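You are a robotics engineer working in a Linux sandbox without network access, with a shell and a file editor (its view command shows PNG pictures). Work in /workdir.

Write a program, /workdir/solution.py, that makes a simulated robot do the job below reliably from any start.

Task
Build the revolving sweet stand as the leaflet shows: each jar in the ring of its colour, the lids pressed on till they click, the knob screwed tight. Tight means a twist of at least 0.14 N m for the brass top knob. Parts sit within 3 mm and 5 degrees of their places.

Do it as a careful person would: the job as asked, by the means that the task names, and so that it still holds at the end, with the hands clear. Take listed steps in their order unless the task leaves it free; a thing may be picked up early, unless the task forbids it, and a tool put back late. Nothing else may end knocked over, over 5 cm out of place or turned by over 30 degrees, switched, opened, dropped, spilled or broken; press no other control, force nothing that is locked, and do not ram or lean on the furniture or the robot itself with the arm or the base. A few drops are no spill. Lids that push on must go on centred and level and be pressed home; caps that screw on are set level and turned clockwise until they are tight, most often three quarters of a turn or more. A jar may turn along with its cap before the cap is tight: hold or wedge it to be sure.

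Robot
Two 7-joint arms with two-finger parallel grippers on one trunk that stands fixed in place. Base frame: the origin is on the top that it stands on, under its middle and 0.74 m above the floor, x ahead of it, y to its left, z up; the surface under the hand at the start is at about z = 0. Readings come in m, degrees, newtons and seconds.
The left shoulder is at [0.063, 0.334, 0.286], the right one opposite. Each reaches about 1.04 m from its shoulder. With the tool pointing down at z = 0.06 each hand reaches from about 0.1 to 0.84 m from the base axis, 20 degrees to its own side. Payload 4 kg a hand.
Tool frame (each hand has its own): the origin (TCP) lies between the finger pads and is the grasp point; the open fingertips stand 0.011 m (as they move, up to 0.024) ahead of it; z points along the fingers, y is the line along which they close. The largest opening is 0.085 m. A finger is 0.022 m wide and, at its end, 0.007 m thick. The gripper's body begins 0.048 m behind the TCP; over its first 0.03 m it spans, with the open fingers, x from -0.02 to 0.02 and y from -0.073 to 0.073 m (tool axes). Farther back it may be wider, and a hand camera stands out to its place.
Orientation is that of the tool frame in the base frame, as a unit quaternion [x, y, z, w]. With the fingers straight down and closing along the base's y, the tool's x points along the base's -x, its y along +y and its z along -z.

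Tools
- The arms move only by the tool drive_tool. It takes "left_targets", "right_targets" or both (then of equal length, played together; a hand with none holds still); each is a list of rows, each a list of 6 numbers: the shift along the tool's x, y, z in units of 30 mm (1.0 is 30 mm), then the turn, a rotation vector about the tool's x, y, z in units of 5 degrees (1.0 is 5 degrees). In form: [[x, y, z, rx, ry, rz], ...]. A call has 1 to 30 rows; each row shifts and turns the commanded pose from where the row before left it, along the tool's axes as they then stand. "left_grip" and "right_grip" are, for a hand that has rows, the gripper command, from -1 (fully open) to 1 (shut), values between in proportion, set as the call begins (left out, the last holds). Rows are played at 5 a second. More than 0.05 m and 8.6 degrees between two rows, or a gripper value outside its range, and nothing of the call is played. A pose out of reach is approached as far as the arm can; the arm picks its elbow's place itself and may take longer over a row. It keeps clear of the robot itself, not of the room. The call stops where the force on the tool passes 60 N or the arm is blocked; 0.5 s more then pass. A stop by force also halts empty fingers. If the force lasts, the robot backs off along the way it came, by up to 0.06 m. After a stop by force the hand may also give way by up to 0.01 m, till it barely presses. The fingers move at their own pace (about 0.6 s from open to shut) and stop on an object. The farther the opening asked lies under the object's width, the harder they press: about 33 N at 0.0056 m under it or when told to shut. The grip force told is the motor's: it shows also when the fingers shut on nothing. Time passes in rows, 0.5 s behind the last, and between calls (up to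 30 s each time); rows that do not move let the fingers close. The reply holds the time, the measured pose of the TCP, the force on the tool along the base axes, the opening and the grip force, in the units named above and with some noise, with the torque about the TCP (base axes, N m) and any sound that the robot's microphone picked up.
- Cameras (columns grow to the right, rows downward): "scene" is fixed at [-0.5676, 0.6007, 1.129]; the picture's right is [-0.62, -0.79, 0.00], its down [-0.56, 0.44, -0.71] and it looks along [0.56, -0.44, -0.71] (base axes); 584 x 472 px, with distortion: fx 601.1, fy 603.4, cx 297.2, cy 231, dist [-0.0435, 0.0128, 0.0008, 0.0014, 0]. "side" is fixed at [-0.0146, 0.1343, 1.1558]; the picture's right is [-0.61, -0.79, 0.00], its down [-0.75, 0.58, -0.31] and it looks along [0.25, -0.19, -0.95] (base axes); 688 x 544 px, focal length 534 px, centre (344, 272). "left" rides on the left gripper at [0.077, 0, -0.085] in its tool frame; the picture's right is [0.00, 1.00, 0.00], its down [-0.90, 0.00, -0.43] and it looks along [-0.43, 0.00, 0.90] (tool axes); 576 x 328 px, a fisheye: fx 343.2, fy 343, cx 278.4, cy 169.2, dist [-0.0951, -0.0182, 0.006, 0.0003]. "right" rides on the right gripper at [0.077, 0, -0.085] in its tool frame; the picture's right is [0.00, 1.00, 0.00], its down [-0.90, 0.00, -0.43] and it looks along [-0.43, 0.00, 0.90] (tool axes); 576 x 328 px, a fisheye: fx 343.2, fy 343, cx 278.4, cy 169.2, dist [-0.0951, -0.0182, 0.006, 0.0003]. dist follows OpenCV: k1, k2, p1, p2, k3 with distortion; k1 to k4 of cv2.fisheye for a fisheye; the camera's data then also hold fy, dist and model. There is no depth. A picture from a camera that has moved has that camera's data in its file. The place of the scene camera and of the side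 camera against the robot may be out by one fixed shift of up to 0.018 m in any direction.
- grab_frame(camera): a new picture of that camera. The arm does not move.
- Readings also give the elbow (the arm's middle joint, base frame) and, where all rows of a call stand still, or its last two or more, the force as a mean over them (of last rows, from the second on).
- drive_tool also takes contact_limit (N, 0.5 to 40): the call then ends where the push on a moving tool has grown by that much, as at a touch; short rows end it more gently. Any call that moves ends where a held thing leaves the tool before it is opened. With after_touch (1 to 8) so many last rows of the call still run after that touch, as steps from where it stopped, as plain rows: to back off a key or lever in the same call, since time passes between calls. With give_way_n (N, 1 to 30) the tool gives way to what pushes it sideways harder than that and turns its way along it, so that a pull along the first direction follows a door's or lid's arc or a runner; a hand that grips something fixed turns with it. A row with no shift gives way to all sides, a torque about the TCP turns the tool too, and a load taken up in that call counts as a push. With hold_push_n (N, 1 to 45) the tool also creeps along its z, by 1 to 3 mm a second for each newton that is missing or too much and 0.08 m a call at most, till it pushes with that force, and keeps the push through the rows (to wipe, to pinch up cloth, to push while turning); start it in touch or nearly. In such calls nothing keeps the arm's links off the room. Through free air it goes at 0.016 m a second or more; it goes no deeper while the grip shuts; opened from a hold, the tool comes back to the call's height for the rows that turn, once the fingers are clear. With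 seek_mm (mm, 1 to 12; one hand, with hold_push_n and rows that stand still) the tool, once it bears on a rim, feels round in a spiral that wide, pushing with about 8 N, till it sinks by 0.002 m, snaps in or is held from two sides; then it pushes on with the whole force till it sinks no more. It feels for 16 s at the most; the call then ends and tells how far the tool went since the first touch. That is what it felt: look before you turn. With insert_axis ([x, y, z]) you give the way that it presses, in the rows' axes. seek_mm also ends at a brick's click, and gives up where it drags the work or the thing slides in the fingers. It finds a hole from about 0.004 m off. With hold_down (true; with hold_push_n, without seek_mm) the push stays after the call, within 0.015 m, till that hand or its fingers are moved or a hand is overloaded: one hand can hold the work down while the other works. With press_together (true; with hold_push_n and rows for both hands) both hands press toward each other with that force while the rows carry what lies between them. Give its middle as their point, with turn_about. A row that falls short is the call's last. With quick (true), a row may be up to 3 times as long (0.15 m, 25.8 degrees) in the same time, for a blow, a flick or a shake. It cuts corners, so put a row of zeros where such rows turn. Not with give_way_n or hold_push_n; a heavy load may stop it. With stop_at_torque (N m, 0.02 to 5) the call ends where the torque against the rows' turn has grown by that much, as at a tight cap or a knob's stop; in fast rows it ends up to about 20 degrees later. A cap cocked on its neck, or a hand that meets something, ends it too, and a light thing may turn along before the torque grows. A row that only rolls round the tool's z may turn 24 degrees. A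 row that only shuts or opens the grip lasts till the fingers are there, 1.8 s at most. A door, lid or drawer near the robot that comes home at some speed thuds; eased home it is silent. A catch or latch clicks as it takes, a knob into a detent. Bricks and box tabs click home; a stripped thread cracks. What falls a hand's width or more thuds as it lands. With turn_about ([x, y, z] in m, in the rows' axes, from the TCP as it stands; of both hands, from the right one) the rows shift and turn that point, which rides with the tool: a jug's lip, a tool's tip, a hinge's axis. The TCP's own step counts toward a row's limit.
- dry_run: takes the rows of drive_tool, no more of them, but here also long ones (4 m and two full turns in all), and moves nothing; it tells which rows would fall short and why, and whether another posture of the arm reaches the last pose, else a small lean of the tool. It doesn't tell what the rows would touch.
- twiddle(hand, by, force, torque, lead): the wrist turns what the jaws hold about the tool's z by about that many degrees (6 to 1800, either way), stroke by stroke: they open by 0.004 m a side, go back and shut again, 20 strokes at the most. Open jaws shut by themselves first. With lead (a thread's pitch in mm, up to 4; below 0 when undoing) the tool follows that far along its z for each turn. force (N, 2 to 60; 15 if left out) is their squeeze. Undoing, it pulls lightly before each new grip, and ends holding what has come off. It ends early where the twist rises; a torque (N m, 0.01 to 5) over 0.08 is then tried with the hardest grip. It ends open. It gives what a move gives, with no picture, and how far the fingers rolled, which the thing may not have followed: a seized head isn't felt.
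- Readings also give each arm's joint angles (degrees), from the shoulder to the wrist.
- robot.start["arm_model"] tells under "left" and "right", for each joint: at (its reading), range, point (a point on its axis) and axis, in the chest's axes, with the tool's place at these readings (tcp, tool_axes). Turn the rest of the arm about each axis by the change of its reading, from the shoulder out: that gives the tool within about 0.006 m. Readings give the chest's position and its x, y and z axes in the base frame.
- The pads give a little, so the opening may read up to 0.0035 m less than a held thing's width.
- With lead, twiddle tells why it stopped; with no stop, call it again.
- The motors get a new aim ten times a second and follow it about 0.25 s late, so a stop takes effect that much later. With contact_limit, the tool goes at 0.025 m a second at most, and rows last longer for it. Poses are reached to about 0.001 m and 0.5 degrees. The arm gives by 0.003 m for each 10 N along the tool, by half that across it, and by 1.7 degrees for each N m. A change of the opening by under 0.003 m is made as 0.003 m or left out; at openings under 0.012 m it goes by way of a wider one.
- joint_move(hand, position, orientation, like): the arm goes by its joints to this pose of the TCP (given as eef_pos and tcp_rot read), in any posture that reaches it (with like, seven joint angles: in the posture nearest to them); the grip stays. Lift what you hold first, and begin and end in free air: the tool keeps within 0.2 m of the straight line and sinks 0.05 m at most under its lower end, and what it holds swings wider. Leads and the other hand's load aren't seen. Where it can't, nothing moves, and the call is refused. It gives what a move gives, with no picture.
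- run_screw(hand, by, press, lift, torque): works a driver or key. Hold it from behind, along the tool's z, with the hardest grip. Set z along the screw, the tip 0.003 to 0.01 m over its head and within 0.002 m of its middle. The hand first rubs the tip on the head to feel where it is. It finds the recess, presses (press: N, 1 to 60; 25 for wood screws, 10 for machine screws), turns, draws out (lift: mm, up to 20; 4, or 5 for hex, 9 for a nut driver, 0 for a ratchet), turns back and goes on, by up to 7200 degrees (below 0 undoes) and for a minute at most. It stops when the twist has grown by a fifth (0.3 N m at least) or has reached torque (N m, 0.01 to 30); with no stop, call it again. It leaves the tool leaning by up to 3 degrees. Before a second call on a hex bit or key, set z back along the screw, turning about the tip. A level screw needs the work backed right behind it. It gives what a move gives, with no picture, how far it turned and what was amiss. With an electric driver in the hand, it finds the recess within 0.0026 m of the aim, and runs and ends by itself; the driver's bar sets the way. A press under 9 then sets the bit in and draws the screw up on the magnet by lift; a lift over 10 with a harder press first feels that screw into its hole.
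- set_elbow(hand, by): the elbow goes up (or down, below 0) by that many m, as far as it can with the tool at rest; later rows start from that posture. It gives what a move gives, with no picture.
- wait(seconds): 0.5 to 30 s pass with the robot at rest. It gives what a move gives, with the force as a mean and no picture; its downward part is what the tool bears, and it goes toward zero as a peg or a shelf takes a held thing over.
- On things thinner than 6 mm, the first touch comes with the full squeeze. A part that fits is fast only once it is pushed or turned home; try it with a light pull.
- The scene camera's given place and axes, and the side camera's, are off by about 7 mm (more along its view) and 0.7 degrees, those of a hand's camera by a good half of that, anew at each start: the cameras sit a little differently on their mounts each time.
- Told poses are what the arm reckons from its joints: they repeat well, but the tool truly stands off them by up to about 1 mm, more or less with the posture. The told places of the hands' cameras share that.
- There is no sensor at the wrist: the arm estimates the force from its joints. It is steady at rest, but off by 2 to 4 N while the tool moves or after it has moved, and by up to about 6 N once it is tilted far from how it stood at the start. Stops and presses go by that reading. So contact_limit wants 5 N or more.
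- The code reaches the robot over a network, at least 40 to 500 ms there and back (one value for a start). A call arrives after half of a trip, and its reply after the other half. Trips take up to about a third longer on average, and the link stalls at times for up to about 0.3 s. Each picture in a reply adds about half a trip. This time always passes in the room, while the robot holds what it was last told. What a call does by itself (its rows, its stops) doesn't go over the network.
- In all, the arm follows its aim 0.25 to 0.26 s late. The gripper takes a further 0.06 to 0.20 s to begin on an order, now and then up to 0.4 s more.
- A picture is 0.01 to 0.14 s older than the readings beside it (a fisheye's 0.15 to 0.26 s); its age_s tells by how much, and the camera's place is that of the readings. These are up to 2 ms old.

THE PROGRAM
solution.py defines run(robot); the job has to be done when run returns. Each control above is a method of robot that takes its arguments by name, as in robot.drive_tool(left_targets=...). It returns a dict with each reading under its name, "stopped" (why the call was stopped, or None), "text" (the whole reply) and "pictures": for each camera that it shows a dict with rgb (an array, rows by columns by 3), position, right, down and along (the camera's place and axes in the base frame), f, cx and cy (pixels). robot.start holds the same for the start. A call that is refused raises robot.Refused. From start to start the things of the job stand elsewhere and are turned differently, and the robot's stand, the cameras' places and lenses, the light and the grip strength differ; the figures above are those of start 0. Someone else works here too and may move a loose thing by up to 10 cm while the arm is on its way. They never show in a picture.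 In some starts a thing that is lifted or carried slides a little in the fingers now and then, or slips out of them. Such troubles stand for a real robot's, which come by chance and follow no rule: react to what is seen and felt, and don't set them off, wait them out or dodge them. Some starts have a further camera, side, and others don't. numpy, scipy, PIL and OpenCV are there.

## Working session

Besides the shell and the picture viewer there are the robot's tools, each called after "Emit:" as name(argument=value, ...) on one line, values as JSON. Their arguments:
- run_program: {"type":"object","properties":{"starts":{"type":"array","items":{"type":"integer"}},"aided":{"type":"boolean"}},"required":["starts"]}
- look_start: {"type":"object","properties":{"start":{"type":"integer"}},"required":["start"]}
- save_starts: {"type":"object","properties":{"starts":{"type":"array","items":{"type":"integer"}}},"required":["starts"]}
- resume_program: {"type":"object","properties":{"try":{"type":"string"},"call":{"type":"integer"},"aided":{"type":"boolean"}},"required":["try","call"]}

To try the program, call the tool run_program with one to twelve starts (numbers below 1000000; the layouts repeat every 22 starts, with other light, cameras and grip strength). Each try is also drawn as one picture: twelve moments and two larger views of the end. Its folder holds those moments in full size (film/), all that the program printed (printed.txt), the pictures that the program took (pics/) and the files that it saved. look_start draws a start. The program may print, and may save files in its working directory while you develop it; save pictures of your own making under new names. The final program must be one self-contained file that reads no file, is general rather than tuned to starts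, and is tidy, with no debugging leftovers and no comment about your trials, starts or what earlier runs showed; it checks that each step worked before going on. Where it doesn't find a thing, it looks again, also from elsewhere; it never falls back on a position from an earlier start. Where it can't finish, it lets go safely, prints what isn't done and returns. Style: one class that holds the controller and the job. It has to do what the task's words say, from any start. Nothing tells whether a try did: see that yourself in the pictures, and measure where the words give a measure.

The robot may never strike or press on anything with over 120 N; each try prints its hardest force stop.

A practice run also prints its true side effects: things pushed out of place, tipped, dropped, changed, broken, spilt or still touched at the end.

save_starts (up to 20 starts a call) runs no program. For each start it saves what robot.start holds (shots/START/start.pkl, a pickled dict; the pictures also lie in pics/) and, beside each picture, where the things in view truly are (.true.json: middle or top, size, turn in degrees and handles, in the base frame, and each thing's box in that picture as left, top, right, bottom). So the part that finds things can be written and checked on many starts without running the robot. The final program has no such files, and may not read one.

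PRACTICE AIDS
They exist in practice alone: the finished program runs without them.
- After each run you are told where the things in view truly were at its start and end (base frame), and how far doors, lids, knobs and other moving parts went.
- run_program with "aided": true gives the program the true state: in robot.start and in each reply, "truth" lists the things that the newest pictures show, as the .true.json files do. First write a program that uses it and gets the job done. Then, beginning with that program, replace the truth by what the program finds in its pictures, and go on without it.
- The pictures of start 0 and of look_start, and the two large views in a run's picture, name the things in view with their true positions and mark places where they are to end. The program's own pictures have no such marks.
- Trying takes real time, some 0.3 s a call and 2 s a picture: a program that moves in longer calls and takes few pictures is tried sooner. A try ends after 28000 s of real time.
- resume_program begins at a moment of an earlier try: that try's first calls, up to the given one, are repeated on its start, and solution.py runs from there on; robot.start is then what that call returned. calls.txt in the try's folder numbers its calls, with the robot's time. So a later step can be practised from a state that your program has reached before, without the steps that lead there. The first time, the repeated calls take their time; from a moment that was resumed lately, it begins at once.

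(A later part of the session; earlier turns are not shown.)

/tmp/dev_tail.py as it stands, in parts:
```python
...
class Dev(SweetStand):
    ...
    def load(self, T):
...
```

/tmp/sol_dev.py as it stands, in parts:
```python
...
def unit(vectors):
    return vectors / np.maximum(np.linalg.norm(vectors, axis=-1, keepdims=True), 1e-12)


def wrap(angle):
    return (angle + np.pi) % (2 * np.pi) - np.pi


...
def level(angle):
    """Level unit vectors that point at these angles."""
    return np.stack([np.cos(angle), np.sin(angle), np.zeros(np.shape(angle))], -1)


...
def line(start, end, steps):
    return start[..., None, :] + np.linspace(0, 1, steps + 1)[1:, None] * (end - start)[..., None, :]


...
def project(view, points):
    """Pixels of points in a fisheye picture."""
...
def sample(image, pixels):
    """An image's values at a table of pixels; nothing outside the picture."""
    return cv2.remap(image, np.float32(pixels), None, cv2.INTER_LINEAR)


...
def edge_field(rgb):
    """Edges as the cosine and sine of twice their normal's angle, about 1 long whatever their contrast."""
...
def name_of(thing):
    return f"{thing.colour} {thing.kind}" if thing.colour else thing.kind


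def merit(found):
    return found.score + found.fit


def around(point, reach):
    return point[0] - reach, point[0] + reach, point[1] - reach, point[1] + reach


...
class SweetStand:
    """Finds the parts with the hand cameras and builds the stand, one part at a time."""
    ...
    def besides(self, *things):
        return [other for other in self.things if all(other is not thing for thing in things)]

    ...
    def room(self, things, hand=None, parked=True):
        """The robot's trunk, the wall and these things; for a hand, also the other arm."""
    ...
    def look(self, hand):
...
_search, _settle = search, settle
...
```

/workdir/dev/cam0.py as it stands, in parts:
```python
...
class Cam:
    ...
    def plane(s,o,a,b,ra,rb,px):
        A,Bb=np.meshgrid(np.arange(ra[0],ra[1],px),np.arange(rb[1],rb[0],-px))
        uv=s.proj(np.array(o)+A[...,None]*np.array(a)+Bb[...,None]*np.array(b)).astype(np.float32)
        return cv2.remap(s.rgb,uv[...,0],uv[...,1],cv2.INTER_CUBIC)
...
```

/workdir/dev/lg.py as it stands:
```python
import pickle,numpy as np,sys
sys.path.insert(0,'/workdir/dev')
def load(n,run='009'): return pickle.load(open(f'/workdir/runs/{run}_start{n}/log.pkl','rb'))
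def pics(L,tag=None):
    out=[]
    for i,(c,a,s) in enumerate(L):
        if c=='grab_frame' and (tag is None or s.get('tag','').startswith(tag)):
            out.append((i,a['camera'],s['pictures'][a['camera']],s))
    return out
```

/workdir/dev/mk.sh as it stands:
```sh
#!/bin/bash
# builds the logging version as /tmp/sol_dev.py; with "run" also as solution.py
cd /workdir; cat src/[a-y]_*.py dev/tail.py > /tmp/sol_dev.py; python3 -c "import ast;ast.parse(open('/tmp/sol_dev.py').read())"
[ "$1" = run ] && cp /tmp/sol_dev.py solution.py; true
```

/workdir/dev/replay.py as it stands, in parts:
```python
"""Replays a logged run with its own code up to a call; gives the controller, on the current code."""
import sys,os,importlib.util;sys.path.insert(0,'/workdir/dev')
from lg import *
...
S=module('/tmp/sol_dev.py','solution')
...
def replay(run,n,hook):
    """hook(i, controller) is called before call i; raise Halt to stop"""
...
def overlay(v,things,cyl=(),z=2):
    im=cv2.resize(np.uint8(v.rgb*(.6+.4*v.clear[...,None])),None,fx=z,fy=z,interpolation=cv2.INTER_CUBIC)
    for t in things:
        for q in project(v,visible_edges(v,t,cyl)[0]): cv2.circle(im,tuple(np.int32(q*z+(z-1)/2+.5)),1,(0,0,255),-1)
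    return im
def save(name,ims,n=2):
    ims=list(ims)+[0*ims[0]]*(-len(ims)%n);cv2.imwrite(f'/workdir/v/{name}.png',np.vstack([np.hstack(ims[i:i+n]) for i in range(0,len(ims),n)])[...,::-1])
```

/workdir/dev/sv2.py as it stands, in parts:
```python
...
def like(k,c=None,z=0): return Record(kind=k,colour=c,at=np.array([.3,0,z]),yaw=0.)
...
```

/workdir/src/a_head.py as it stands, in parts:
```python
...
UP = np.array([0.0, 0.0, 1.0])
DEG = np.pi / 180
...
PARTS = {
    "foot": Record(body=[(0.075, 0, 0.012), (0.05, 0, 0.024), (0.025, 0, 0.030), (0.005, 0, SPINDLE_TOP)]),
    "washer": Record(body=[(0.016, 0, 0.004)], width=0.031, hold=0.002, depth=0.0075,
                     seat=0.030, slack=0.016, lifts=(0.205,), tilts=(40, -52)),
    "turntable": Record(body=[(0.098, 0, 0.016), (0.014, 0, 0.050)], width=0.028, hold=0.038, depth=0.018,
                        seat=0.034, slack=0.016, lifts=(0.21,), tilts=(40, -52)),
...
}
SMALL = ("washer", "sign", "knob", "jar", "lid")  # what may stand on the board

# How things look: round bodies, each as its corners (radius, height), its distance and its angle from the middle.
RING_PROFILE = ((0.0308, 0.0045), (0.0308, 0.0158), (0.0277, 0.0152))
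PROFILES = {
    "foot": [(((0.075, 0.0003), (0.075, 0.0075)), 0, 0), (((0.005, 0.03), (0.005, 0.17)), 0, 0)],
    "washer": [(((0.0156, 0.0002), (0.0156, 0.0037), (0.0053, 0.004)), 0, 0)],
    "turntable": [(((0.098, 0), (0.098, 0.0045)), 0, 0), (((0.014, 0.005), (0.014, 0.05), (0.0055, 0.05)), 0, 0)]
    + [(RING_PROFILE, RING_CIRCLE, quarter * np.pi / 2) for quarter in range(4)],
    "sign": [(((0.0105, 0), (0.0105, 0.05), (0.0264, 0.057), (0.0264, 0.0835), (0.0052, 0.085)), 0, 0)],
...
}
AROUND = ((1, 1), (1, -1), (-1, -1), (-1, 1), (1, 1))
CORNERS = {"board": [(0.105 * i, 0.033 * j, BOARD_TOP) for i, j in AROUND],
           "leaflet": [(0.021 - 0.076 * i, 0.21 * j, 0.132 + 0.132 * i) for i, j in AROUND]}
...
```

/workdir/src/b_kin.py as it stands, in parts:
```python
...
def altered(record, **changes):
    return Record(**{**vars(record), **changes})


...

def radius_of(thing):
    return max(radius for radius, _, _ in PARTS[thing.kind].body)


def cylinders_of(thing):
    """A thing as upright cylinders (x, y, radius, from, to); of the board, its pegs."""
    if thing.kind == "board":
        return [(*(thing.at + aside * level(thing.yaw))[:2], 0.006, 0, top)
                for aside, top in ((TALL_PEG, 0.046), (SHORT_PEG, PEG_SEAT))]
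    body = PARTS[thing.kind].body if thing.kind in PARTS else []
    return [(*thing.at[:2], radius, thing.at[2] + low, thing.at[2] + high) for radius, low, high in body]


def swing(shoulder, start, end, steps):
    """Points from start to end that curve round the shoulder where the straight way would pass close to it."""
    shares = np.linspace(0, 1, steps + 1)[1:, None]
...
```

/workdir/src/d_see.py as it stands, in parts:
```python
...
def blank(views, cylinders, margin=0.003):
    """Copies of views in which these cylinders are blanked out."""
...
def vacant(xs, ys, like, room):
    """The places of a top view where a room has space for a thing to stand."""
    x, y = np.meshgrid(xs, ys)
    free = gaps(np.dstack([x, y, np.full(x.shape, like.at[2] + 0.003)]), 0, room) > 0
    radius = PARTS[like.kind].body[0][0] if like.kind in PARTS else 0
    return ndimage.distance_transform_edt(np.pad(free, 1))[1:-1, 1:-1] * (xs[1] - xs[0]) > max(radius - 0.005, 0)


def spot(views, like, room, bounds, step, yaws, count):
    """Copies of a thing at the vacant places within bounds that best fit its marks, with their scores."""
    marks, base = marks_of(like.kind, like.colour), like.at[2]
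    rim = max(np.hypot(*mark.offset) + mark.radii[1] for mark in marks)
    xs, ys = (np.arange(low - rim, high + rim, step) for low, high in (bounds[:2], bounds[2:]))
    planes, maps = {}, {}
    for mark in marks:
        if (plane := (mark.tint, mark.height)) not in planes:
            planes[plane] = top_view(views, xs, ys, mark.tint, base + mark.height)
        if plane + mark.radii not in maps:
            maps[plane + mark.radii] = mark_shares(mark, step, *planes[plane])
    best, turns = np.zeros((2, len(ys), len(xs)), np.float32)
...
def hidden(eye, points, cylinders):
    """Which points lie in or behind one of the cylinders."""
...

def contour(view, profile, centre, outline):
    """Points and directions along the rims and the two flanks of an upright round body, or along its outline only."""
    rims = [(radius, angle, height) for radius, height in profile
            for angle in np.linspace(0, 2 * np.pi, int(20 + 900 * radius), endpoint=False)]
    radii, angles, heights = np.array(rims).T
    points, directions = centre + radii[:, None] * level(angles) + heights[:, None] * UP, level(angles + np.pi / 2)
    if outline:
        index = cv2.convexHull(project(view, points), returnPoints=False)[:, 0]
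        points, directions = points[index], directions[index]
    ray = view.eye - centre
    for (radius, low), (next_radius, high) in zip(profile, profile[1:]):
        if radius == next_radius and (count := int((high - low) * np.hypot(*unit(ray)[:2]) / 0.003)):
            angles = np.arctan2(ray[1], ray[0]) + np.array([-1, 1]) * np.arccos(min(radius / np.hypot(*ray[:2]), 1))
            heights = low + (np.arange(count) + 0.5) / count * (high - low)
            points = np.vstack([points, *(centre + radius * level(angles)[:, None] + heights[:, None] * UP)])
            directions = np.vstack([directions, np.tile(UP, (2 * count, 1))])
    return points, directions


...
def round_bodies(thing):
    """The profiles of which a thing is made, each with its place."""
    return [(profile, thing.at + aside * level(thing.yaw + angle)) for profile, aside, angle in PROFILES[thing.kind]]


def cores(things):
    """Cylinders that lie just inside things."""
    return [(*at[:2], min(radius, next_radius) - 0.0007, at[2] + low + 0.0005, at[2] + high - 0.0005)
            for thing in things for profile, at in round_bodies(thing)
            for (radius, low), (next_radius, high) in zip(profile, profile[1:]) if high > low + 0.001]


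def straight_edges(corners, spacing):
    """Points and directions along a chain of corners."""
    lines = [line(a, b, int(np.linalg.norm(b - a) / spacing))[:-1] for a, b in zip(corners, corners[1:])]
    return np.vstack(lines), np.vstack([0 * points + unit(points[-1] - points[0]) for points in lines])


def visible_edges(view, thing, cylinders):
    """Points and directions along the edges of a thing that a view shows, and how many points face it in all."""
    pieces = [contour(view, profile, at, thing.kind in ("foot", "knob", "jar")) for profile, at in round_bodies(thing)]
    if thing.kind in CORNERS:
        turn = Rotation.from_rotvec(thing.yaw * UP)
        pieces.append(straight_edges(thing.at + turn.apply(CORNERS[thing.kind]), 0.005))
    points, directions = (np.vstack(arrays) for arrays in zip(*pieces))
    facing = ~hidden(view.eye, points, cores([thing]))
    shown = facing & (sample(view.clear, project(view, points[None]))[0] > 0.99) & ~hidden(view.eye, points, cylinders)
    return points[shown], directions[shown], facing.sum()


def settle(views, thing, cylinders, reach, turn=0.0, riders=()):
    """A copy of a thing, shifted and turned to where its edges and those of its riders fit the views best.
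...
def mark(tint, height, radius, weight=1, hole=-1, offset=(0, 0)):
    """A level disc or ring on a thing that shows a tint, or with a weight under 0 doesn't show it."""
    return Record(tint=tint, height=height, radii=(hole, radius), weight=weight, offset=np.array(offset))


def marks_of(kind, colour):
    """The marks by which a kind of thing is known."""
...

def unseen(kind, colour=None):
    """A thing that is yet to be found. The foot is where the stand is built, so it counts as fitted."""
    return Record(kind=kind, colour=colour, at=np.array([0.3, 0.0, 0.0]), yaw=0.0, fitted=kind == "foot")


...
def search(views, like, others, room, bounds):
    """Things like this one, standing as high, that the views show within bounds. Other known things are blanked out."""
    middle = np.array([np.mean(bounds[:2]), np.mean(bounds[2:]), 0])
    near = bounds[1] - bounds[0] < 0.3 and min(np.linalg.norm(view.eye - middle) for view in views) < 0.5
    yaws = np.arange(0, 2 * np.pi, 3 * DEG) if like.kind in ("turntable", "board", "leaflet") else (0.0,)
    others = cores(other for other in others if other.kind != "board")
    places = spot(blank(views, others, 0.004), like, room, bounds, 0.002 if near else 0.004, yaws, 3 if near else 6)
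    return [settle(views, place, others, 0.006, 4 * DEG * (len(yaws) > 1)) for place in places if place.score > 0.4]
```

View /workdir/v/a.png

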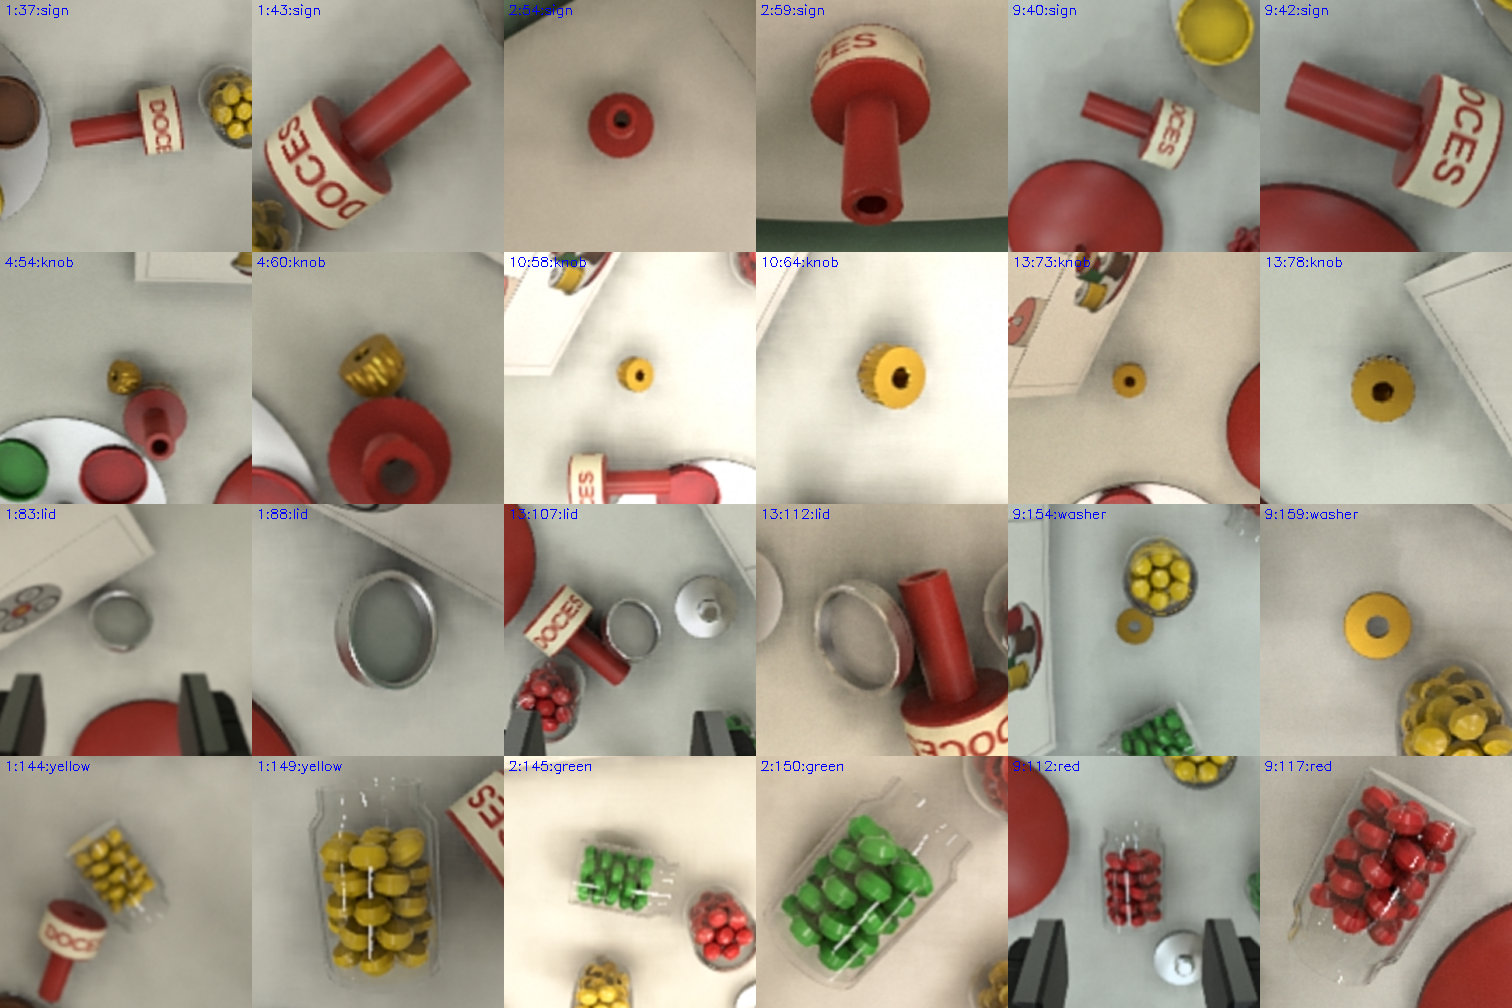

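```bash
cd /workdir; cp -r src /tmp/src_012; python3 - <<'E'
import re
def sub(f,a,b,n=1):
    s=open(f).read(); assert s.count(a)>=1,(f,a); assert n==0 or s.count(a)==n,(f,a,s.count(a)); open(f,'w').write(s.replace(a,b))
sub('src/a_head.py','''SMALL = ("washer", "sign", "knob", "jar", "lid")  # what may stand on the board
''','''SMALL = ("washer", "sign", "knob", "jar", "lid")  # what may stand on the board

# The leans, in degrees from upright, at which a fallen part can come to rest, and where along its axis it is gripped then.
TOPPLED = {"sign": Record(leans=(90, 180), width=0.053, hold=0.071),
           "knob": Record(leans=(113, 145, 180), width=0.028, hold=0.009),
           "jar": Record(leans=(90,), width=0.053, hold=0.035),
           "lid": Record(leans=(138,), width=0.052, hold=0.005)}
RIGHTING_TILTS = (-58, -50, -45, 32, 40, 45)  # the tool can swing a quarter turn from these
''')
sub('src/b_kin.py','''def radius_of(thing):
    return max(radius for radius, _, _ in PARTS[thing.kind].body)
''','''def rest_height(kind, lean):
    """How high the point lies at which a toppled part is gripped."""
    return max((TOPPLED[kind].hold - height) * np.cos(lean) + radius * np.sin(lean)
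               for profile, _, _ in PROFILES[kind] for radius, height in profile)


def frame_of(thing):
    """The middle of a thing's underside and its own axes. A toppled thing's place is the one under its grip point."""
    axes = Rotation.from_euler("yz", [thing.lean, thing.yaw]).as_matrix()
    if thing.lean:
        return thing.at + rest_height(thing.kind, thing.lean) * UP - TOPPLED[thing.kind].hold * axes[:, 2], axes
    return thing.at, axes


def radius_of(thing):
    """How far a thing reaches out from its place."""
    if thing.lean:
        return max(np.hypot(radius, end - TOPPLED[thing.kind].hold) for radius, *ends in PARTS[thing.kind].body for end in ends)
    return max(radius for radius, _, _ in PARTS[thing.kind].body)
''')
sub('src/b_kin.py','''    body = PARTS[thing.kind].body if thing.kind in PARTS else []
''','''    body = PARTS[thing.kind].body if thing.kind in PARTS else []
    if thing.lean:
        origin, axes = frame_of(thing)
        return [(x, y, radius, 0, z + radius * np.sin(thing.lean)) for radius, low, high in body
                for x, y, z in origin + np.outer(np.linspace(low + 0.005, high - 0.005, 3), axes[:, 2])]
''')
sub('src/d_see.py','''    radius = PARTS[like.kind].body[0][0] if like.kind in PARTS else 0
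''','''    radius = PARTS[like.kind].body[0][0] if like.kind in PARTS and not like.lean else 0
''')
sub('src/d_see.py','''    marks, base = marks_of(like.kind, like.colour), like.at[2]
''','''    marks, base = toppled_marks(like) if like.lean else marks_of(like.kind, like.colour), like.at[2]
''')
sub('src/d_see.py','''    """Cylinders that lie just inside things."""
    return [(*at[:2], min(radius, next_radius) - 0.0007, at[2] + low + 0.0005, at[2] + high - 0.0005)
            for thing in things for profile, at in round_bodies(thing)
''','''    """Cylinders that lie just inside upright things."""
    return [(*at[:2], min(radius, next_radius) - 0.0007, at[2] + low + 0.0005, at[2] + high - 0.0005)
            for thing in things if not thing.lean for profile, at in round_bodies(thing)
''')
sub('src/d_see.py','''    pieces = [contour(view, profile, at, thing.kind in ("foot", "knob", "jar")) for profile, at in round_bodies(thing)]
    if thing.kind in CORNERS:
        turn = Rotation.from_rotvec(thing.yaw * UP)
        pieces.append(straight_edges(thing.at + turn.apply(CORNERS[thing.kind]), 0.005))
    points, directions = (np.vstack(arrays) for arrays in zip(*pieces))
    facing = ~hidden(view.eye, points, cores([thing]))
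''','''    (origin, axes), model = frame_of(thing), altered(thing, at=np.zeros(3), yaw=0.0, lean=0.0)
    own = altered(view, eye=(view.eye - origin) @ axes, axes=axes.T @ view.axes)
    pieces = [contour(own, profile, at, thing.kind in ("foot", "knob", "jar")) for profile, at in round_bodies(model)]
    if thing.kind in CORNERS:
        pieces.append(straight_edges(np.array(CORNERS[thing.kind]), 0.005))
    points, directions = (np.vstack(arrays) for arrays in zip(*pieces))
    facing = ~hidden(own.eye, points, cores([model]))
    points, directions = origin + points @ axes.T, directions @ axes.T
''')
sub('src/d_see.py','''def unseen(kind, colour=None):
    """A thing that is yet to be found. The foot is where the stand is built, so it counts as fitted."""
    return Record(kind=kind, colour=colour, at=np.array([0.3, 0.0, 0.0]), yaw=0.0, fitted=kind == "foot")
''','''def toppled_marks(thing):
    """The marks by which a toppled thing is known. Its top points along the first axis of their offsets."""
    if thing.kind == "jar":
        return ([mark(thing.colour, 0.03, 0.017, offset=(along, 0)) for along in (-0.013, 0.011)]
                + [mark("edge", 0.03, 0.021)]
                + [mark(thing.colour, 0.027, 0.01, -0.5, offset=offset) for offset in
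                   ((0.042, 0), (-0.046, 0), *itertools.product((-0.018, 0.016), (-0.037, 0.037)))])
    if thing.kind == "sign" and thing.lean < np.pi:
        return ([mark("red", 0.027, 0.008, offset=(along, 0)) for along in (-0.062, -0.044, -0.026)]
                + [mark("red", 0.027, 0.009, -0.5, offset=offset) for offset in
                   ((-0.086, 0), *itertools.product((-0.062, -0.04), (-0.023, 0.023)))]
                + [mark("edge", 0.04, 0.018), mark("red", 0.05, 0.01, -0.5)])
    if thing.kind == "sign":
        return [mark("red", 0.029, 0.025, 2), mark("red", 0.029, 0.04, -1, 0.03), mark("red", 0.07, 0.01),
                mark("edge", 0.029, 0.029, 1, 0.024), mark("pale", 0.029, 0.06, 0.5, 0.04)]
    if thing.kind == "lid":
        return [mark("edge", 0.024, 0.028, 2, 0.017), mark("pale", 0.02, 0.03, 2), mark("edge", 0.02, 0.044, -1, 0.034)]
    return marks_of(thing.kind, thing.colour)


def unseen(kind, colour=None):
    """A thing that is yet to be found. The foot is where the stand is built, so it counts as fitted."""
    return Record(kind=kind, colour=colour, at=np.array([0.3, 0.0, 0.0]), yaw=0.0, lean=0.0, fallen=False,
                  fitted=kind == "foot")
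''')
sub('src/d_see.py','''    yaws = np.arange(0, 2 * np.pi, 3 * DEG) if like.kind in ("turntable", "board", "leaflet") else (0.0,)
    others = cores(other for other in others if other.kind != "board")
    places = spot(blank(views, others, 0.004), like, room, bounds, 0.002 if near else 0.004, yaws, 3 if near else 6)
    return [settle(views, place, others, 0.006, 4 * DEG * (len(yaws) > 1)) for place in places if place.score > 0.4]
''','''    lying, others = 0 < like.lean < np.pi, cores(other for other in others if other.kind != "board")
    turned = like.kind in ("turntable", "board", "leaflet") or (lying and like.kind in ("jar", "sign"))
    places = spot(blank(views, others, 0.004), like, room, bounds, 0.002 if near else 0.004,
                  np.arange(0, 2 * np.pi, 3 * DEG) if turned else (0.0,), 3 if near else 6)
    ways = {"jar": 2, "knob": 12, "lid": 12}.get(like.kind, 1) if lying else 1  # turns that the marks don't tell apart
    return [settle(views, altered(place, yaw=place.yaw + way * 2 * np.pi / ways), others, 0.006,
                   15 * DEG if lying else 4 * DEG * turned)
            for place in places if place.score > max(0.4, lying * places[0].score - 0.1) for way in range(ways)]
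''')
E
dev/mk.sh; cat > dev/mk_top.py <<'E'
"""Collects the views of dropped things (run 013) with the controller's knowledge into /tmp/top.pkl"""
import sys;sys.path.insert(0,'/workdir/dev')
from replay import *
import pickle,copy,re
out=[]
for n in '1 2 4 9 10 13'.split():
    tr=open(f'/workdir/runs/013_start{n}/trace.txt').read().split('\n')
    P={int(l.split()[0]):' '.join(l.split()[3:-1]) for l in tr if ' PIC ' in l}
    ref=[int(l.split()[0]) for l in tr if 'REFUSED' in l];P={i-sum(r<=i for r in ref):v for i,v in P.items()}
    def hook(i,d,L):
        if i in P:
            s=L[i][2];h=L[i][1]['camera']
            out.append(dict(n=n,i=i,name=P[i],hand=h,state=s,mounts=d.mounts,whites=d.whites,walls=d.walls,things=[dict(vars(t)) for t in copy.deepcopy(d.things)],start={k:v for k,v in L[0][2].items()}))
        if i>max(P): raise Halt
    replay('013',n,hook)
pickle.dump(out,open('/tmp/top.pkl','wb'));print(len(out))
E
export OMP_NUM_THREADS=1; time python3 dev/mk_top.py
```

```text
69
real	2m0.899s
user	1m59.612s
sys	0m4.956s
```

```bash
cd /workdir; cat > dev/top.py <<'E'
"""top.py kind [pic] : toppled hypotheses on the views of dropped things."""
import sys;sys.path.insert(0,'/workdir/dev')
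from replay import *
import pickle,time
np.set_printoptions(precision=1,suppress=True,linewidth=200)
D=pickle.load(open('/tmp/top.pkl','rb'));ims=[];os.chdir('/tmp/rp');group=[]
def controller(d):
    class R:
        start=d['start'];Refused=Exception
        def grab_frame(s,camera): return dict(d['state'])
    e=S.SweetStand(R());e.mounts,e.whites,e.walls=d['mounts'],d['whites'],d['walls'];e.things=[Record(**{'lean':0.,'fallen':False,**t}) for t in d['things']];e.state.update(d['state']);return e
if __name__=='__main__':
  for k,d in enumerate(D):
    if sys.argv[1] not in d['name']: continue
    e=controller(d);v=e.look(d['hand']);kind=d['name'].split()[-1]
    T=[t for t in d['state']['truth'] if t['name'].endswith(kind) and(kind!='jar' or t['name'].startswith(d['name'].split()[0]))]
    if not T: print('no truth');continue
    u=max(T,key=lambda t:t['tilt']);thing=min((t for t in e.things if name_of(t)==d['name']),key=lambda t:np.linalg.norm((t.at-u['centre'])[:2]))
    group=[v] if k%3!=1 else group+[v]
    line_=f"{d['n']:>2}:{d['i']:<3} {len(group)}v d{np.linalg.norm(v.eye-thing.at):.2f} true {u['tilt']:3}";t0=time.process_time();best=None
    for lean in (0,*TOPPLED[kind].leans):
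        others=e.besides(thing)
        F=sorted(S._search(group,altered(thing,at=0*UP,lean=lean*DEG),others,e.room(others),around(thing.at+[.03,-.02,0],.12 if k%3==2 else .22)),key=merit)[::-1]
        if not F: line_+=f' | {lean}: -';continue
        p=F[0];o,a=frame_of(p);c=o+a[:,2]*u['size'][2]/2
        line_+=f' | {lean}: s{p.score:.2f} f{p.fit:.2f}'+(f'/{F[1].fit:.2f}' if F[1:] else '')+f' e{np.linalg.norm((c-u["centre"])[:2])*1e3:.0f}'+(f' y{wrap(p.yaw)/DEG:.0f}' if 0<lean<180 else '')
        if not best or merit(p)>merit(best): best=p
    print(line_,'=>',best and round(best.lean/DEG),f'{time.process_time()-t0:.1f}s')
    if best:
        z=2 if k%3==2 else 3;q=project(v,np.array(u['centre']))*z;ims.append(cv2.getRectSubPix(overlay(v,[best],z=z),(300,300),tuple(map(float,q))))
  save('a',ims[:20],5)
E
export OMP_NUM_THREADS=1; python3 dev/top.py sign; python3 dev/top.py jar
```

```text
 1:37  1v d0.41 true  90 | 0: s0.52 f0.25 e18 | 90: s0.83 f0.76/0.40 e1 y-141 | 180: s0.59 f0.13 e21 => 90 0.2s
 1:40  2v d0.41 true  90 | 0: s0.51 f0.14/0.02 e14 | 90: s0.86 f0.62/0.30 e1 y-141 | 180: s0.62 f0.11/0.08 e14 => 90 0.3s
 1:43  1v d0.23 true  90 | 0: s0.48 f0.17 e19 | 90: s0.79 f0.69/0.40 e1 y-140 | 180: s0.59 f0.11 e7 => 90 0.4s
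 2:54  1v d0.41 true 180 | 0: s0.64 f0.61/0.04 e1 | 90: s0.67 f0.27/0.24 e17 y7 | 180: s0.77 f0.81 e1 => 180 0.3s
 2:56  2v d0.41 true 180 | 0: s0.57 f0.30/0.12 e1 | 90: s0.67 f0.17/0.16 e17 y86 | 180: s0.80 f0.70 e1 => 180 0.5s
 2:59  1v d0.23 true 180 | 0: s0.54 f0.15 e37 | 90: s0.65 f0.18/0.14 e33 y-160 | 180: s0.74 f0.69 e0 => 180 0.3s
 9:37  1v d0.41 true  90 | 0: s0.41 f0.27/0.18 e36 | 90: s0.82 f0.59 e2 y8 | 180: s0.58 f0.16 e18 => 90 0.2s
 9:40  2v d0.41 true  90 | 0: s0.50 f0.10/0.09 e5 | 90: s0.87 f0.49 e2 y8 | 180: s0.56 f0.09 e17 => 90 0.2s
 9:42  1v d0.23 true  90 | 0: s0.51 f0.13/0.12 e20 | 90: s0.80 f0.67/0.11 e1 y8 | 180: s0.57 f0.06 e6 => 90 0.3s
10:38  1v d0.41 true  91 | 0: s0.60 f0.20/0.09 e13 | 90: s0.68 f0.30/0.09 e7 y33 | 180: s0.56 f0.15 e11 => 90 0.2s
10:41  2v d0.41 true  91 | 0: s0.55 f0.10/0.10 e10 | 90: s0.72 f0.32/0.13 e1 y36 | 180: s0.62 f0.12 e11 => 90 0.3s
10:43  1v d0.23 true  91 | 0: s0.52 f0.15 e11 | 90: s0.66 f0.60/0.23 e0 y33 | 180: s0.54 f0.07 e6 => 90 0.3s
13:36  1v d0.41 true  90 | 0: s0.62 f0.25/0.18 e21 | 90: s0.80 f0.64/0.12 e1 y97 | 180: s0.64 f0.13/0.10 e8 => 90 0.2s
13:39  2v d0.41 true  90 | 0: s0.59 f0.19 e22 | 90: s0.85 f0.61/0.08 e1 y97 | 180: s0.70 f0.13/0.07 e8 => 90 0.3s
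13:41  1v d0.23 true  90 | 0: s0.52 f0.12 e22 | 90: s0.79 f0.64/0.12 e1 y97 | 180: s0.67 f0.10 e17 => 90 0.3s
 1:144 1v d0.41 true  90 | 0: s0.78 f0.22/0.11 e12 | 90: s0.84 f0.36/0.23 e3 y91 => 90 0.1s
 1:147 2v d0.41 true  90 | 0: s0.81 f0.18/0.16 e14 | 90: s0.86 f0.34/0.25 e2 y93 => 90 0.2s
 1:149 1v d0.23 true  90 | 0: s0.76 f0.27/0.19 e2 | 90: s0.81 f0.47/0.36 e3 y94 => 90 0.2s
 2:145 1v d0.41 true  90 | 0: s0.76 f0.27/0.17 e10 | 90: s0.80 f0.34/0.29 e21 y80 => 90 0.1s
 2:147 2v d0.41 true  90 | 0: s0.75 f0.17/0.11 e9 | 90: s0.83 f0.34/0.33 e21 y79 => 90 0.2s
 2:150 1v d0.23 true  90 | 0: s0.73 f0.31/0.17 e6 | 90: s0.79 f0.43/0.38 e2 y-101 => 90 0.2s
 2:165 1v d0.41 true  90 | 0: s0.80 f0.39/0.15 e17 | 90: s0.82 f0.47/0.26 e2 y104 => 90 0.1s
 2:167 2v d0.41 true  90 | 0: s0.79 f0.25/0.10 e17 | 90: s0.85 f0.45/0.26 e2 y104 => 90 0.2s
 2:169 1v d0.23 true  90 | 0: s0.77 f0.30/0.12 e12 | 90: s0.81 f0.67/0.32 e2 y104 => 90 0.2s
 4:107 1v d0.41 true  90 | 0: s0.77 f0.30/0.19 e10 | 90: s0.81 f0.39/0.32 e2 y-146 => 90 0.1s
 4:109 2v d0.41 true  90 | 0: s0.78 f0.24/0.17 e10 | 90: s0.82 f0.38/0.32 e1 y-139 => 90 0.2s
 4:111 1v d0.23 true  90 | 0: s0.74 f0.34/0.07 e17 | 90: s0.78 f0.75/0.33 e1 y-136 => 90 0.2s
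 4:130 1v d0.41 true  90 | 0: s0.77 f0.27/0.20 e13 | 90: s0.82 f0.39/0.26 e3 y-94 => 90 0.1s
 4:133 2v d0.41 true  90 | 0: s0.79 f0.23/0.12 e12 | 90: s0.85 f0.35/0.25 e3 y-94 => 90 0.2s
 4:135 1v d0.23 true  90 | 0: s0.74 f0.24/0.11 e3 | 90: s0.79 f0.39/0.33 e0 y-93 => 90 0.2s
 9:112 1v d0.41 true  90 | 0: s0.77 f0.26/0.05 e11 | 90: s0.82 f0.35/0.27 e1 y61 => 90 0.1s
 9:114 2v d0.41 true  90 | 0: s0.78 f0.19/0.09 e9 | 90: s0.83 f0.36/0.20 e1 y60 => 90 0.2s
 9:117 1v d0.23 true  90 | 0: s0.76 f0.25/0.14 e16 | 90: s0.80 f0.53/0.29 e1 y61 => 90 0.2s
 9:133 1v d0.41 true  90 | 0: s0.80 f0.29/0.15 e11 | 90: s0.83 f0.39/0.29 e8 y27 => 90 0.1s
 9:136 2v d0.41 true  90 | 0: s0.81 f0.25/0.15 e7 | 90: s0.85 f0.37/0.28 e1 y31 => 90 0.2s
 9:138 1v d0.23 true  90 | 0: s0.74 f0.29/0.11 e1 | 90: s0.79 f0.48/0.44 e2 y29 => 90 0.2s
10:125 1v d0.41 true  90 | 0: s0.77 f0.32/0.17 e10 | 90: s0.81 f0.40/0.30 e4 y93 => 90 0.1s
10:127 2v d0.41 true  90 | 0: s0.77 f0.21/0.14 e12 | 90: s0.82 f0.39/0.28 e2 y87 => 90 0.2s
10:129 1v d0.23 true  90 | 0: s0.71 f0.28 e12 | 90: s0.78 f0.55/0.38 e2 y90 => 90 0.2s
10:166 1v d0.41 true  90 | 0: s0.79 f0.28/0.11 e18 | 90: s0.83 f0.44/0.26 e2 y134 => 90 0.1s
10:168 2v d0.41 true  90 | 0: s0.80 f0.18/0.14 e17 | 90: s0.85 f0.37/0.25 e2 y134 => 90 0.2s
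10:170 1v d0.23 true  90 | 0: s0.77 f0.26/0.10 e17 | 90: s0.81 f0.55/0.25 e2 y132 => 90 0.2s
13:157 1v d0.41 true  90 | 0: s0.79 f0.27/0.23 e8 | 90: s0.83 f0.47/0.38 e2 y-32 => 90 0.1s
13:159 2v d0.41 true  90 | 0: s0.79 f0.17/0.14 e8 | 90: s0.84 f0.44/0.36 e3 y-32 => 90 0.2s
13:163 1v d0.23 true  90 | 0: s0.75 f0.22/0.14 e7 | 90: s0.80 f0.36/0.32 e2 y-35 => 90 0.2s
```

```bash
cd /workdir; cat > dev/top2.py <<'E'
"""Rectified, averaged pictures of lying jars in their mid plane."""
import sys;sys.path.insert(0,'/workdir/dev')
from top import *
ims=[];acc=0;n=0
for k,d in enumerate(D):
    if 'jar' not in d['name'] or k%3!=2: continue
    e=controller(d);v=e.look(d['hand']);thing=[t for t in e.things if name_of(t)==d['name']][0];others=e.besides(thing)
    u=[t for t in d['state']['truth'] if t['name'].startswith(thing.colour)][0]
    p=max(S._search([v],altered(thing,at=0*UP,lean=90*DEG),others,e.room(others),around(thing.at,.1)),key=merit)
    ax=level(p.yaw);o=np.array(u['centre'])-.041*ax;side=unit(np.cross(ax,v.eye-o))
    x,y=np.meshgrid(np.arange(-.04,.04,.00025),np.arange(.1,-.015,-.00025))
    im=sample(v.rgb,project(v,o+y[...,None]*ax+x[...,None]*side));E=edge_field(cv2.resize(im,None,fx=.4,fy=.4,interpolation=cv2.INTER_AREA));acc=acc+E;n+=1
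    ims.append(np.uint8(im))
m=cv2.resize(np.uint8(np.clip(np.dstack([acc[...,0],abs(acc[...,1]),-acc[...,0]])/n*400,0,255)),ims[0].shape[1::-1])
ims=ims[:9]+[m]
for im in ims:
    for z in np.arange(0,.091,.01): cv2.line(im,(0,int((.1-z)*4000+.5)),(12,int((.1-z)*4000+.5)),(0,0,255))
    for r in (-.0265,-.0225,.0225,.0265): cv2.line(im,(int((r+.04)*4000),0),(int((r+.04)*4000),14),(0,0,255))
save('a',ims,5)
E
export OMP_NUM_THREADS=1; python3 dev/top2.py
```

```text
(no output)
```

View /workdir/v/a.png

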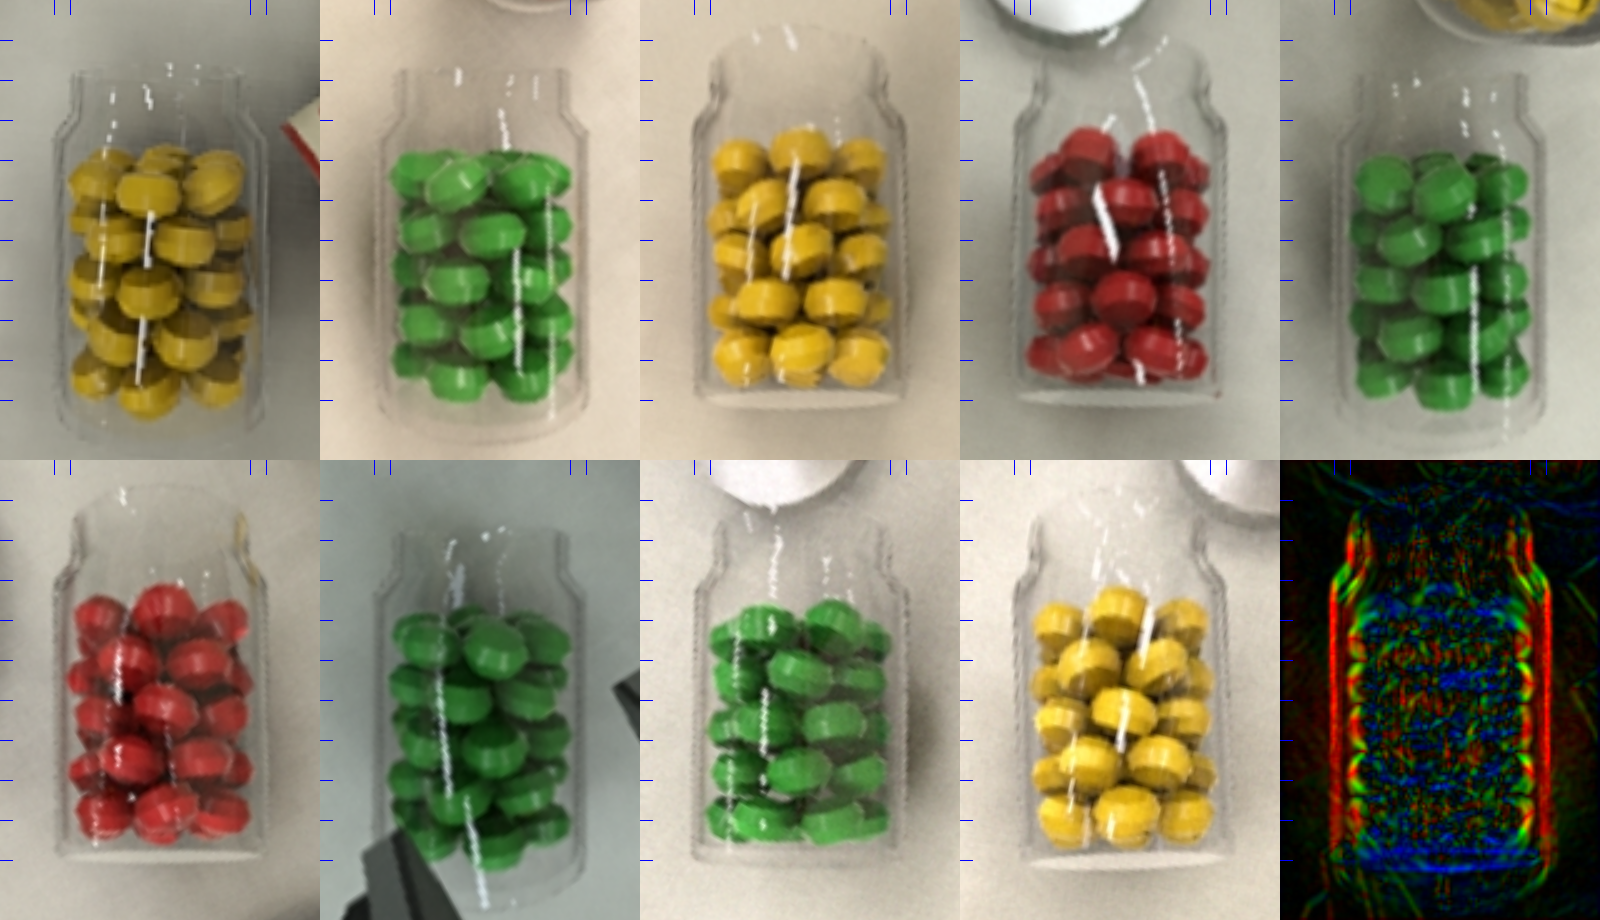

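```bash
cd /workdir; cat > dev/ed.py <<'E'
def sub(f,a,b,n=1):
    f='/workdir/src/'+f;s=open(f).read(); assert s.count(a)>=1,(f,a); assert n==0 or s.count(a)==n,(f,a,s.count(a)); open(f,'w').write(s.replace(a,b))
def between(f,a,b,new):
    """replaces from the start of a up to (not including) b"""
    f='/workdir/src/'+f;s=open(f).read();assert s.count(a)==1,(f,a,s.count(a));i=s.index(a);j=s.index(b,i+1) if b else len(s);open(f,'w').write(s[:i]+new+s[j:])
E
python3 - <<'E'
import sys;sys.path.insert(0,'/workdir/dev');from ed import *
sub('a_head.py','''AROUND = ''','''JAR_NECK = ((0.026, 0.059), (0.026, 0.065), (0.0217, 0.0705), (0.0217, 0.082))  # shows which way a lying jar points
AROUND = ''')
sub('d_see.py','''        pieces.append(straight_edges(np.array(CORNERS[thing.kind]), 0.005))
''','''        pieces.append(straight_edges(np.array(CORNERS[thing.kind]), 0.005))
    if thing.kind == "jar" and thing.lean:
        pieces += [straight_edges([radius * level(angle) + height * UP for radius, height in JAR_NECK], 0.0006)
                   for angle in flank_angles(own.eye, JAR_NECK[-1][0])]
''')
sub('d_see.py','''            angles = np.arctan2(ray[1], ray[0]) + np.array([-1, 1]) * np.arccos(min(radius / np.hypot(*ray[:2]), 1))
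''','''            angles = flank_angles(ray, radius)
''')
sub('d_see.py','''def contour(view''','''def flank_angles(ray, radius):
    """The two angles round an upright cylinder at which it is grazed by the sight from the end of a ray."""
    return np.arctan2(ray[1], ray[0]) + np.array([-1, 1]) * np.arccos(min(radius / np.hypot(*ray[:2]), 1))


def contour(view''')
E
dev/mk.sh; export OMP_NUM_THREADS=1; python3 dev/top.py jar | cut -d'|' -f3 | sed 's/ 90: //; s/=>.*//' | paste - - -; python3 dev/top.py lid; cp v/a.png v/b.png; python3 dev/top.py knob
```

```text
s0.84 f0.44/0.20 e3 y90 	s0.86 f0.38/0.18 e2 y92 	s0.81 f0.47/0.34 e1 y95 
s0.80 f0.56/0.21 e1 y-101 	s0.83 f0.54/0.21 e1 y-101 	s0.79 f0.53/0.27 e2 y-99 
s0.82 f0.52/0.23 e2 y109 	s0.85 f0.56/0.20 e2 y105 	s0.81 f0.54/0.28 e2 y105 
s0.81 f0.49/0.27 e3 y-136 	s0.82 f0.49/0.28 e1 y-138 	s0.78 f0.63/0.21 e1 y-136 
s0.82 f0.42/0.19 e2 y-93 	s0.85 f0.43/0.17 e2 y-94 	s0.79 f0.47/0.31 e2 y-94 
s0.82 f0.61/0.20 e2 y62 	s0.83 f0.52/0.17 e3 y61 	s0.80 f0.53/0.21 e2 y61 
s0.83 f0.48/0.27 e2 y31 	s0.85 f0.49/0.17 e1 y31 	s0.79 f0.60/0.38 e1 y29 
s0.81 f0.46/0.21 e3 y84 	s0.82 f0.46/0.25 e1 y87 	s0.78 f0.56/0.27 e2 y91 
s0.83 f0.44/0.18 e3 y137 	s0.85 f0.42/0.17 e2 y134 	s0.81 f0.49/0.17 e2 y133 
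s0.83 f0.64/0.28 e1 y-32 	s0.84 f0.54/0.30 e2 y-32 	s0.80 f0.42/0.25 e1 y-32 
 1:83  1v d0.41 true 138 | 0: s0.53 f0.32/0.09 e7 | 138: s0.66 f0.63/0.62 e3 y115 => 138 0.9s
 1:86  2v d0.41 true 138 | 0: s0.49 f0.26/0.28 e2 | 138: s0.66 f0.57/0.47 e1 y150 => 138 1.6s
 1:88  1v d0.23 true 138 | 0: s0.41 f0.66/0.31 e132 | 138: s0.59 f0.53/0.49 e14 y-67 => 138 0.9s
13:107 1v d0.41 true 138 | 0: s0.40 f0.23 e9 | 138: s0.61 f0.36/0.27 e148 y-38 => 138 1.0s
13:110 2v d0.41 true 138 | 0: s0.51 f0.11/0.05 e234 | 138: s0.60 f0.43/0.41 e4 y178 => 138 2.0s
13:112 1v d0.23 true 138 | 0: s0.41 f0.03 e135 | 138: s0.58 f0.55/0.44 e3 y-152 => 138 1.0s
 4:54  1v d0.41 true 116 | 0: s0.92 f0.74 e3 | 113: s0.92 f0.73/0.72 e1 y-111 | 145: s0.92 f0.74/0.70 e3 y2 | 180: s0.92 f0.72 e3 => 0 0.3s
 4:56  2v d0.41 true 116 | 0: s0.93 f0.57 e3 | 113: s0.93 f0.64/0.64 e0 y-113 | 145: s0.93 f0.64/0.63 e4 y4 | 180: s0.93 f0.69 e3 => 180 0.5s
 4:60  1v d0.23 true 116 | 0: s0.92 f0.55 e3 | 113: s0.92 f0.65/0.62 e1 y-109 | 145: s0.92 f0.51/0.48 e3 y-91 | 180: s0.92 f0.52 e4 => 113 0.5s
 9:71  1v d0.41 true 111 | 0: s0.92 f0.99 e3 | 113: s0.92 f1.11/0.97 e2 y-118 | 145: s0.92 f1.02/0.98 e3 y-116 | 180: s0.92 f0.99 e5 => 113 0.3s
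 9:74  2v d0.41 true 111 | 0: s0.94 f0.81 e3 | 113: s0.94 f1.00/0.78 e2 y-119 | 145: s0.94 f0.87/0.86 e2 y-120 | 180: s0.94 f0.84 e4 => 113 0.5s
 9:76  1v d0.23 true 111 | 0: s0.92 f0.79 e2 | 113: s0.92 f1.06/0.77 e1 y-121 | 145: s0.92 f0.76/0.74 e4 y-6 | 180: s0.92 f0.76 e3 => 113 0.5s
10:58  1v d0.41 true 145 | 0: s0.91 f0.94 e4 | 113: s0.91 f0.92/0.88 e3 y116 | 145: s0.91 f1.00/0.99 e4 y150 | 180: s0.91 f0.95 e3 => 145 0.3s
10:61  2v d0.41 true 145 | 0: s0.95 f0.89/0.23 e4 | 113: s0.95 f0.88/0.83 e4 y150 | 145: s0.95 f1.00/0.97 e0 y34 | 180: s0.95 f0.91/0.39 e2 => 145 0.5s
10:64  1v d0.23 true 145 | 0: s0.90 f0.75/0.35 e4 | 113: s0.90 f0.77/0.76 e4 y146 | 145: s0.90 f0.91/0.89 e1 y33 | 180: s0.90 f0.68/0.38 e3 => 145 0.5s
13:73  1v d0.41 true 180 | 0: s0.90 f1.06/0.47 e2 | 113: s0.90 f0.95/0.92 e2 y120 | 145: s0.90 f1.01/0.96 e2 y121 | 180: s0.90 f1.03/0.49 e0 => 0 0.3s
13:76  2v d0.41 true 180 | 0: s0.93 f0.68 e3 | 113: s0.93 f0.88/0.86 e2 y-157 | 145: s0.93 f0.96/0.96 e2 y90 | 180: s0.93 f1.08 e0 => 180 0.5s
13:78  1v d0.23 true 180 | 0: s0.89 f0.82 e3 | 113: s0.89 f0.77/0.75 e3 y-173 | 145: s0.89 f0.87/0.76 e2 y-120 | 180: s0.89 f0.83 e0 => 145 0.5s
```

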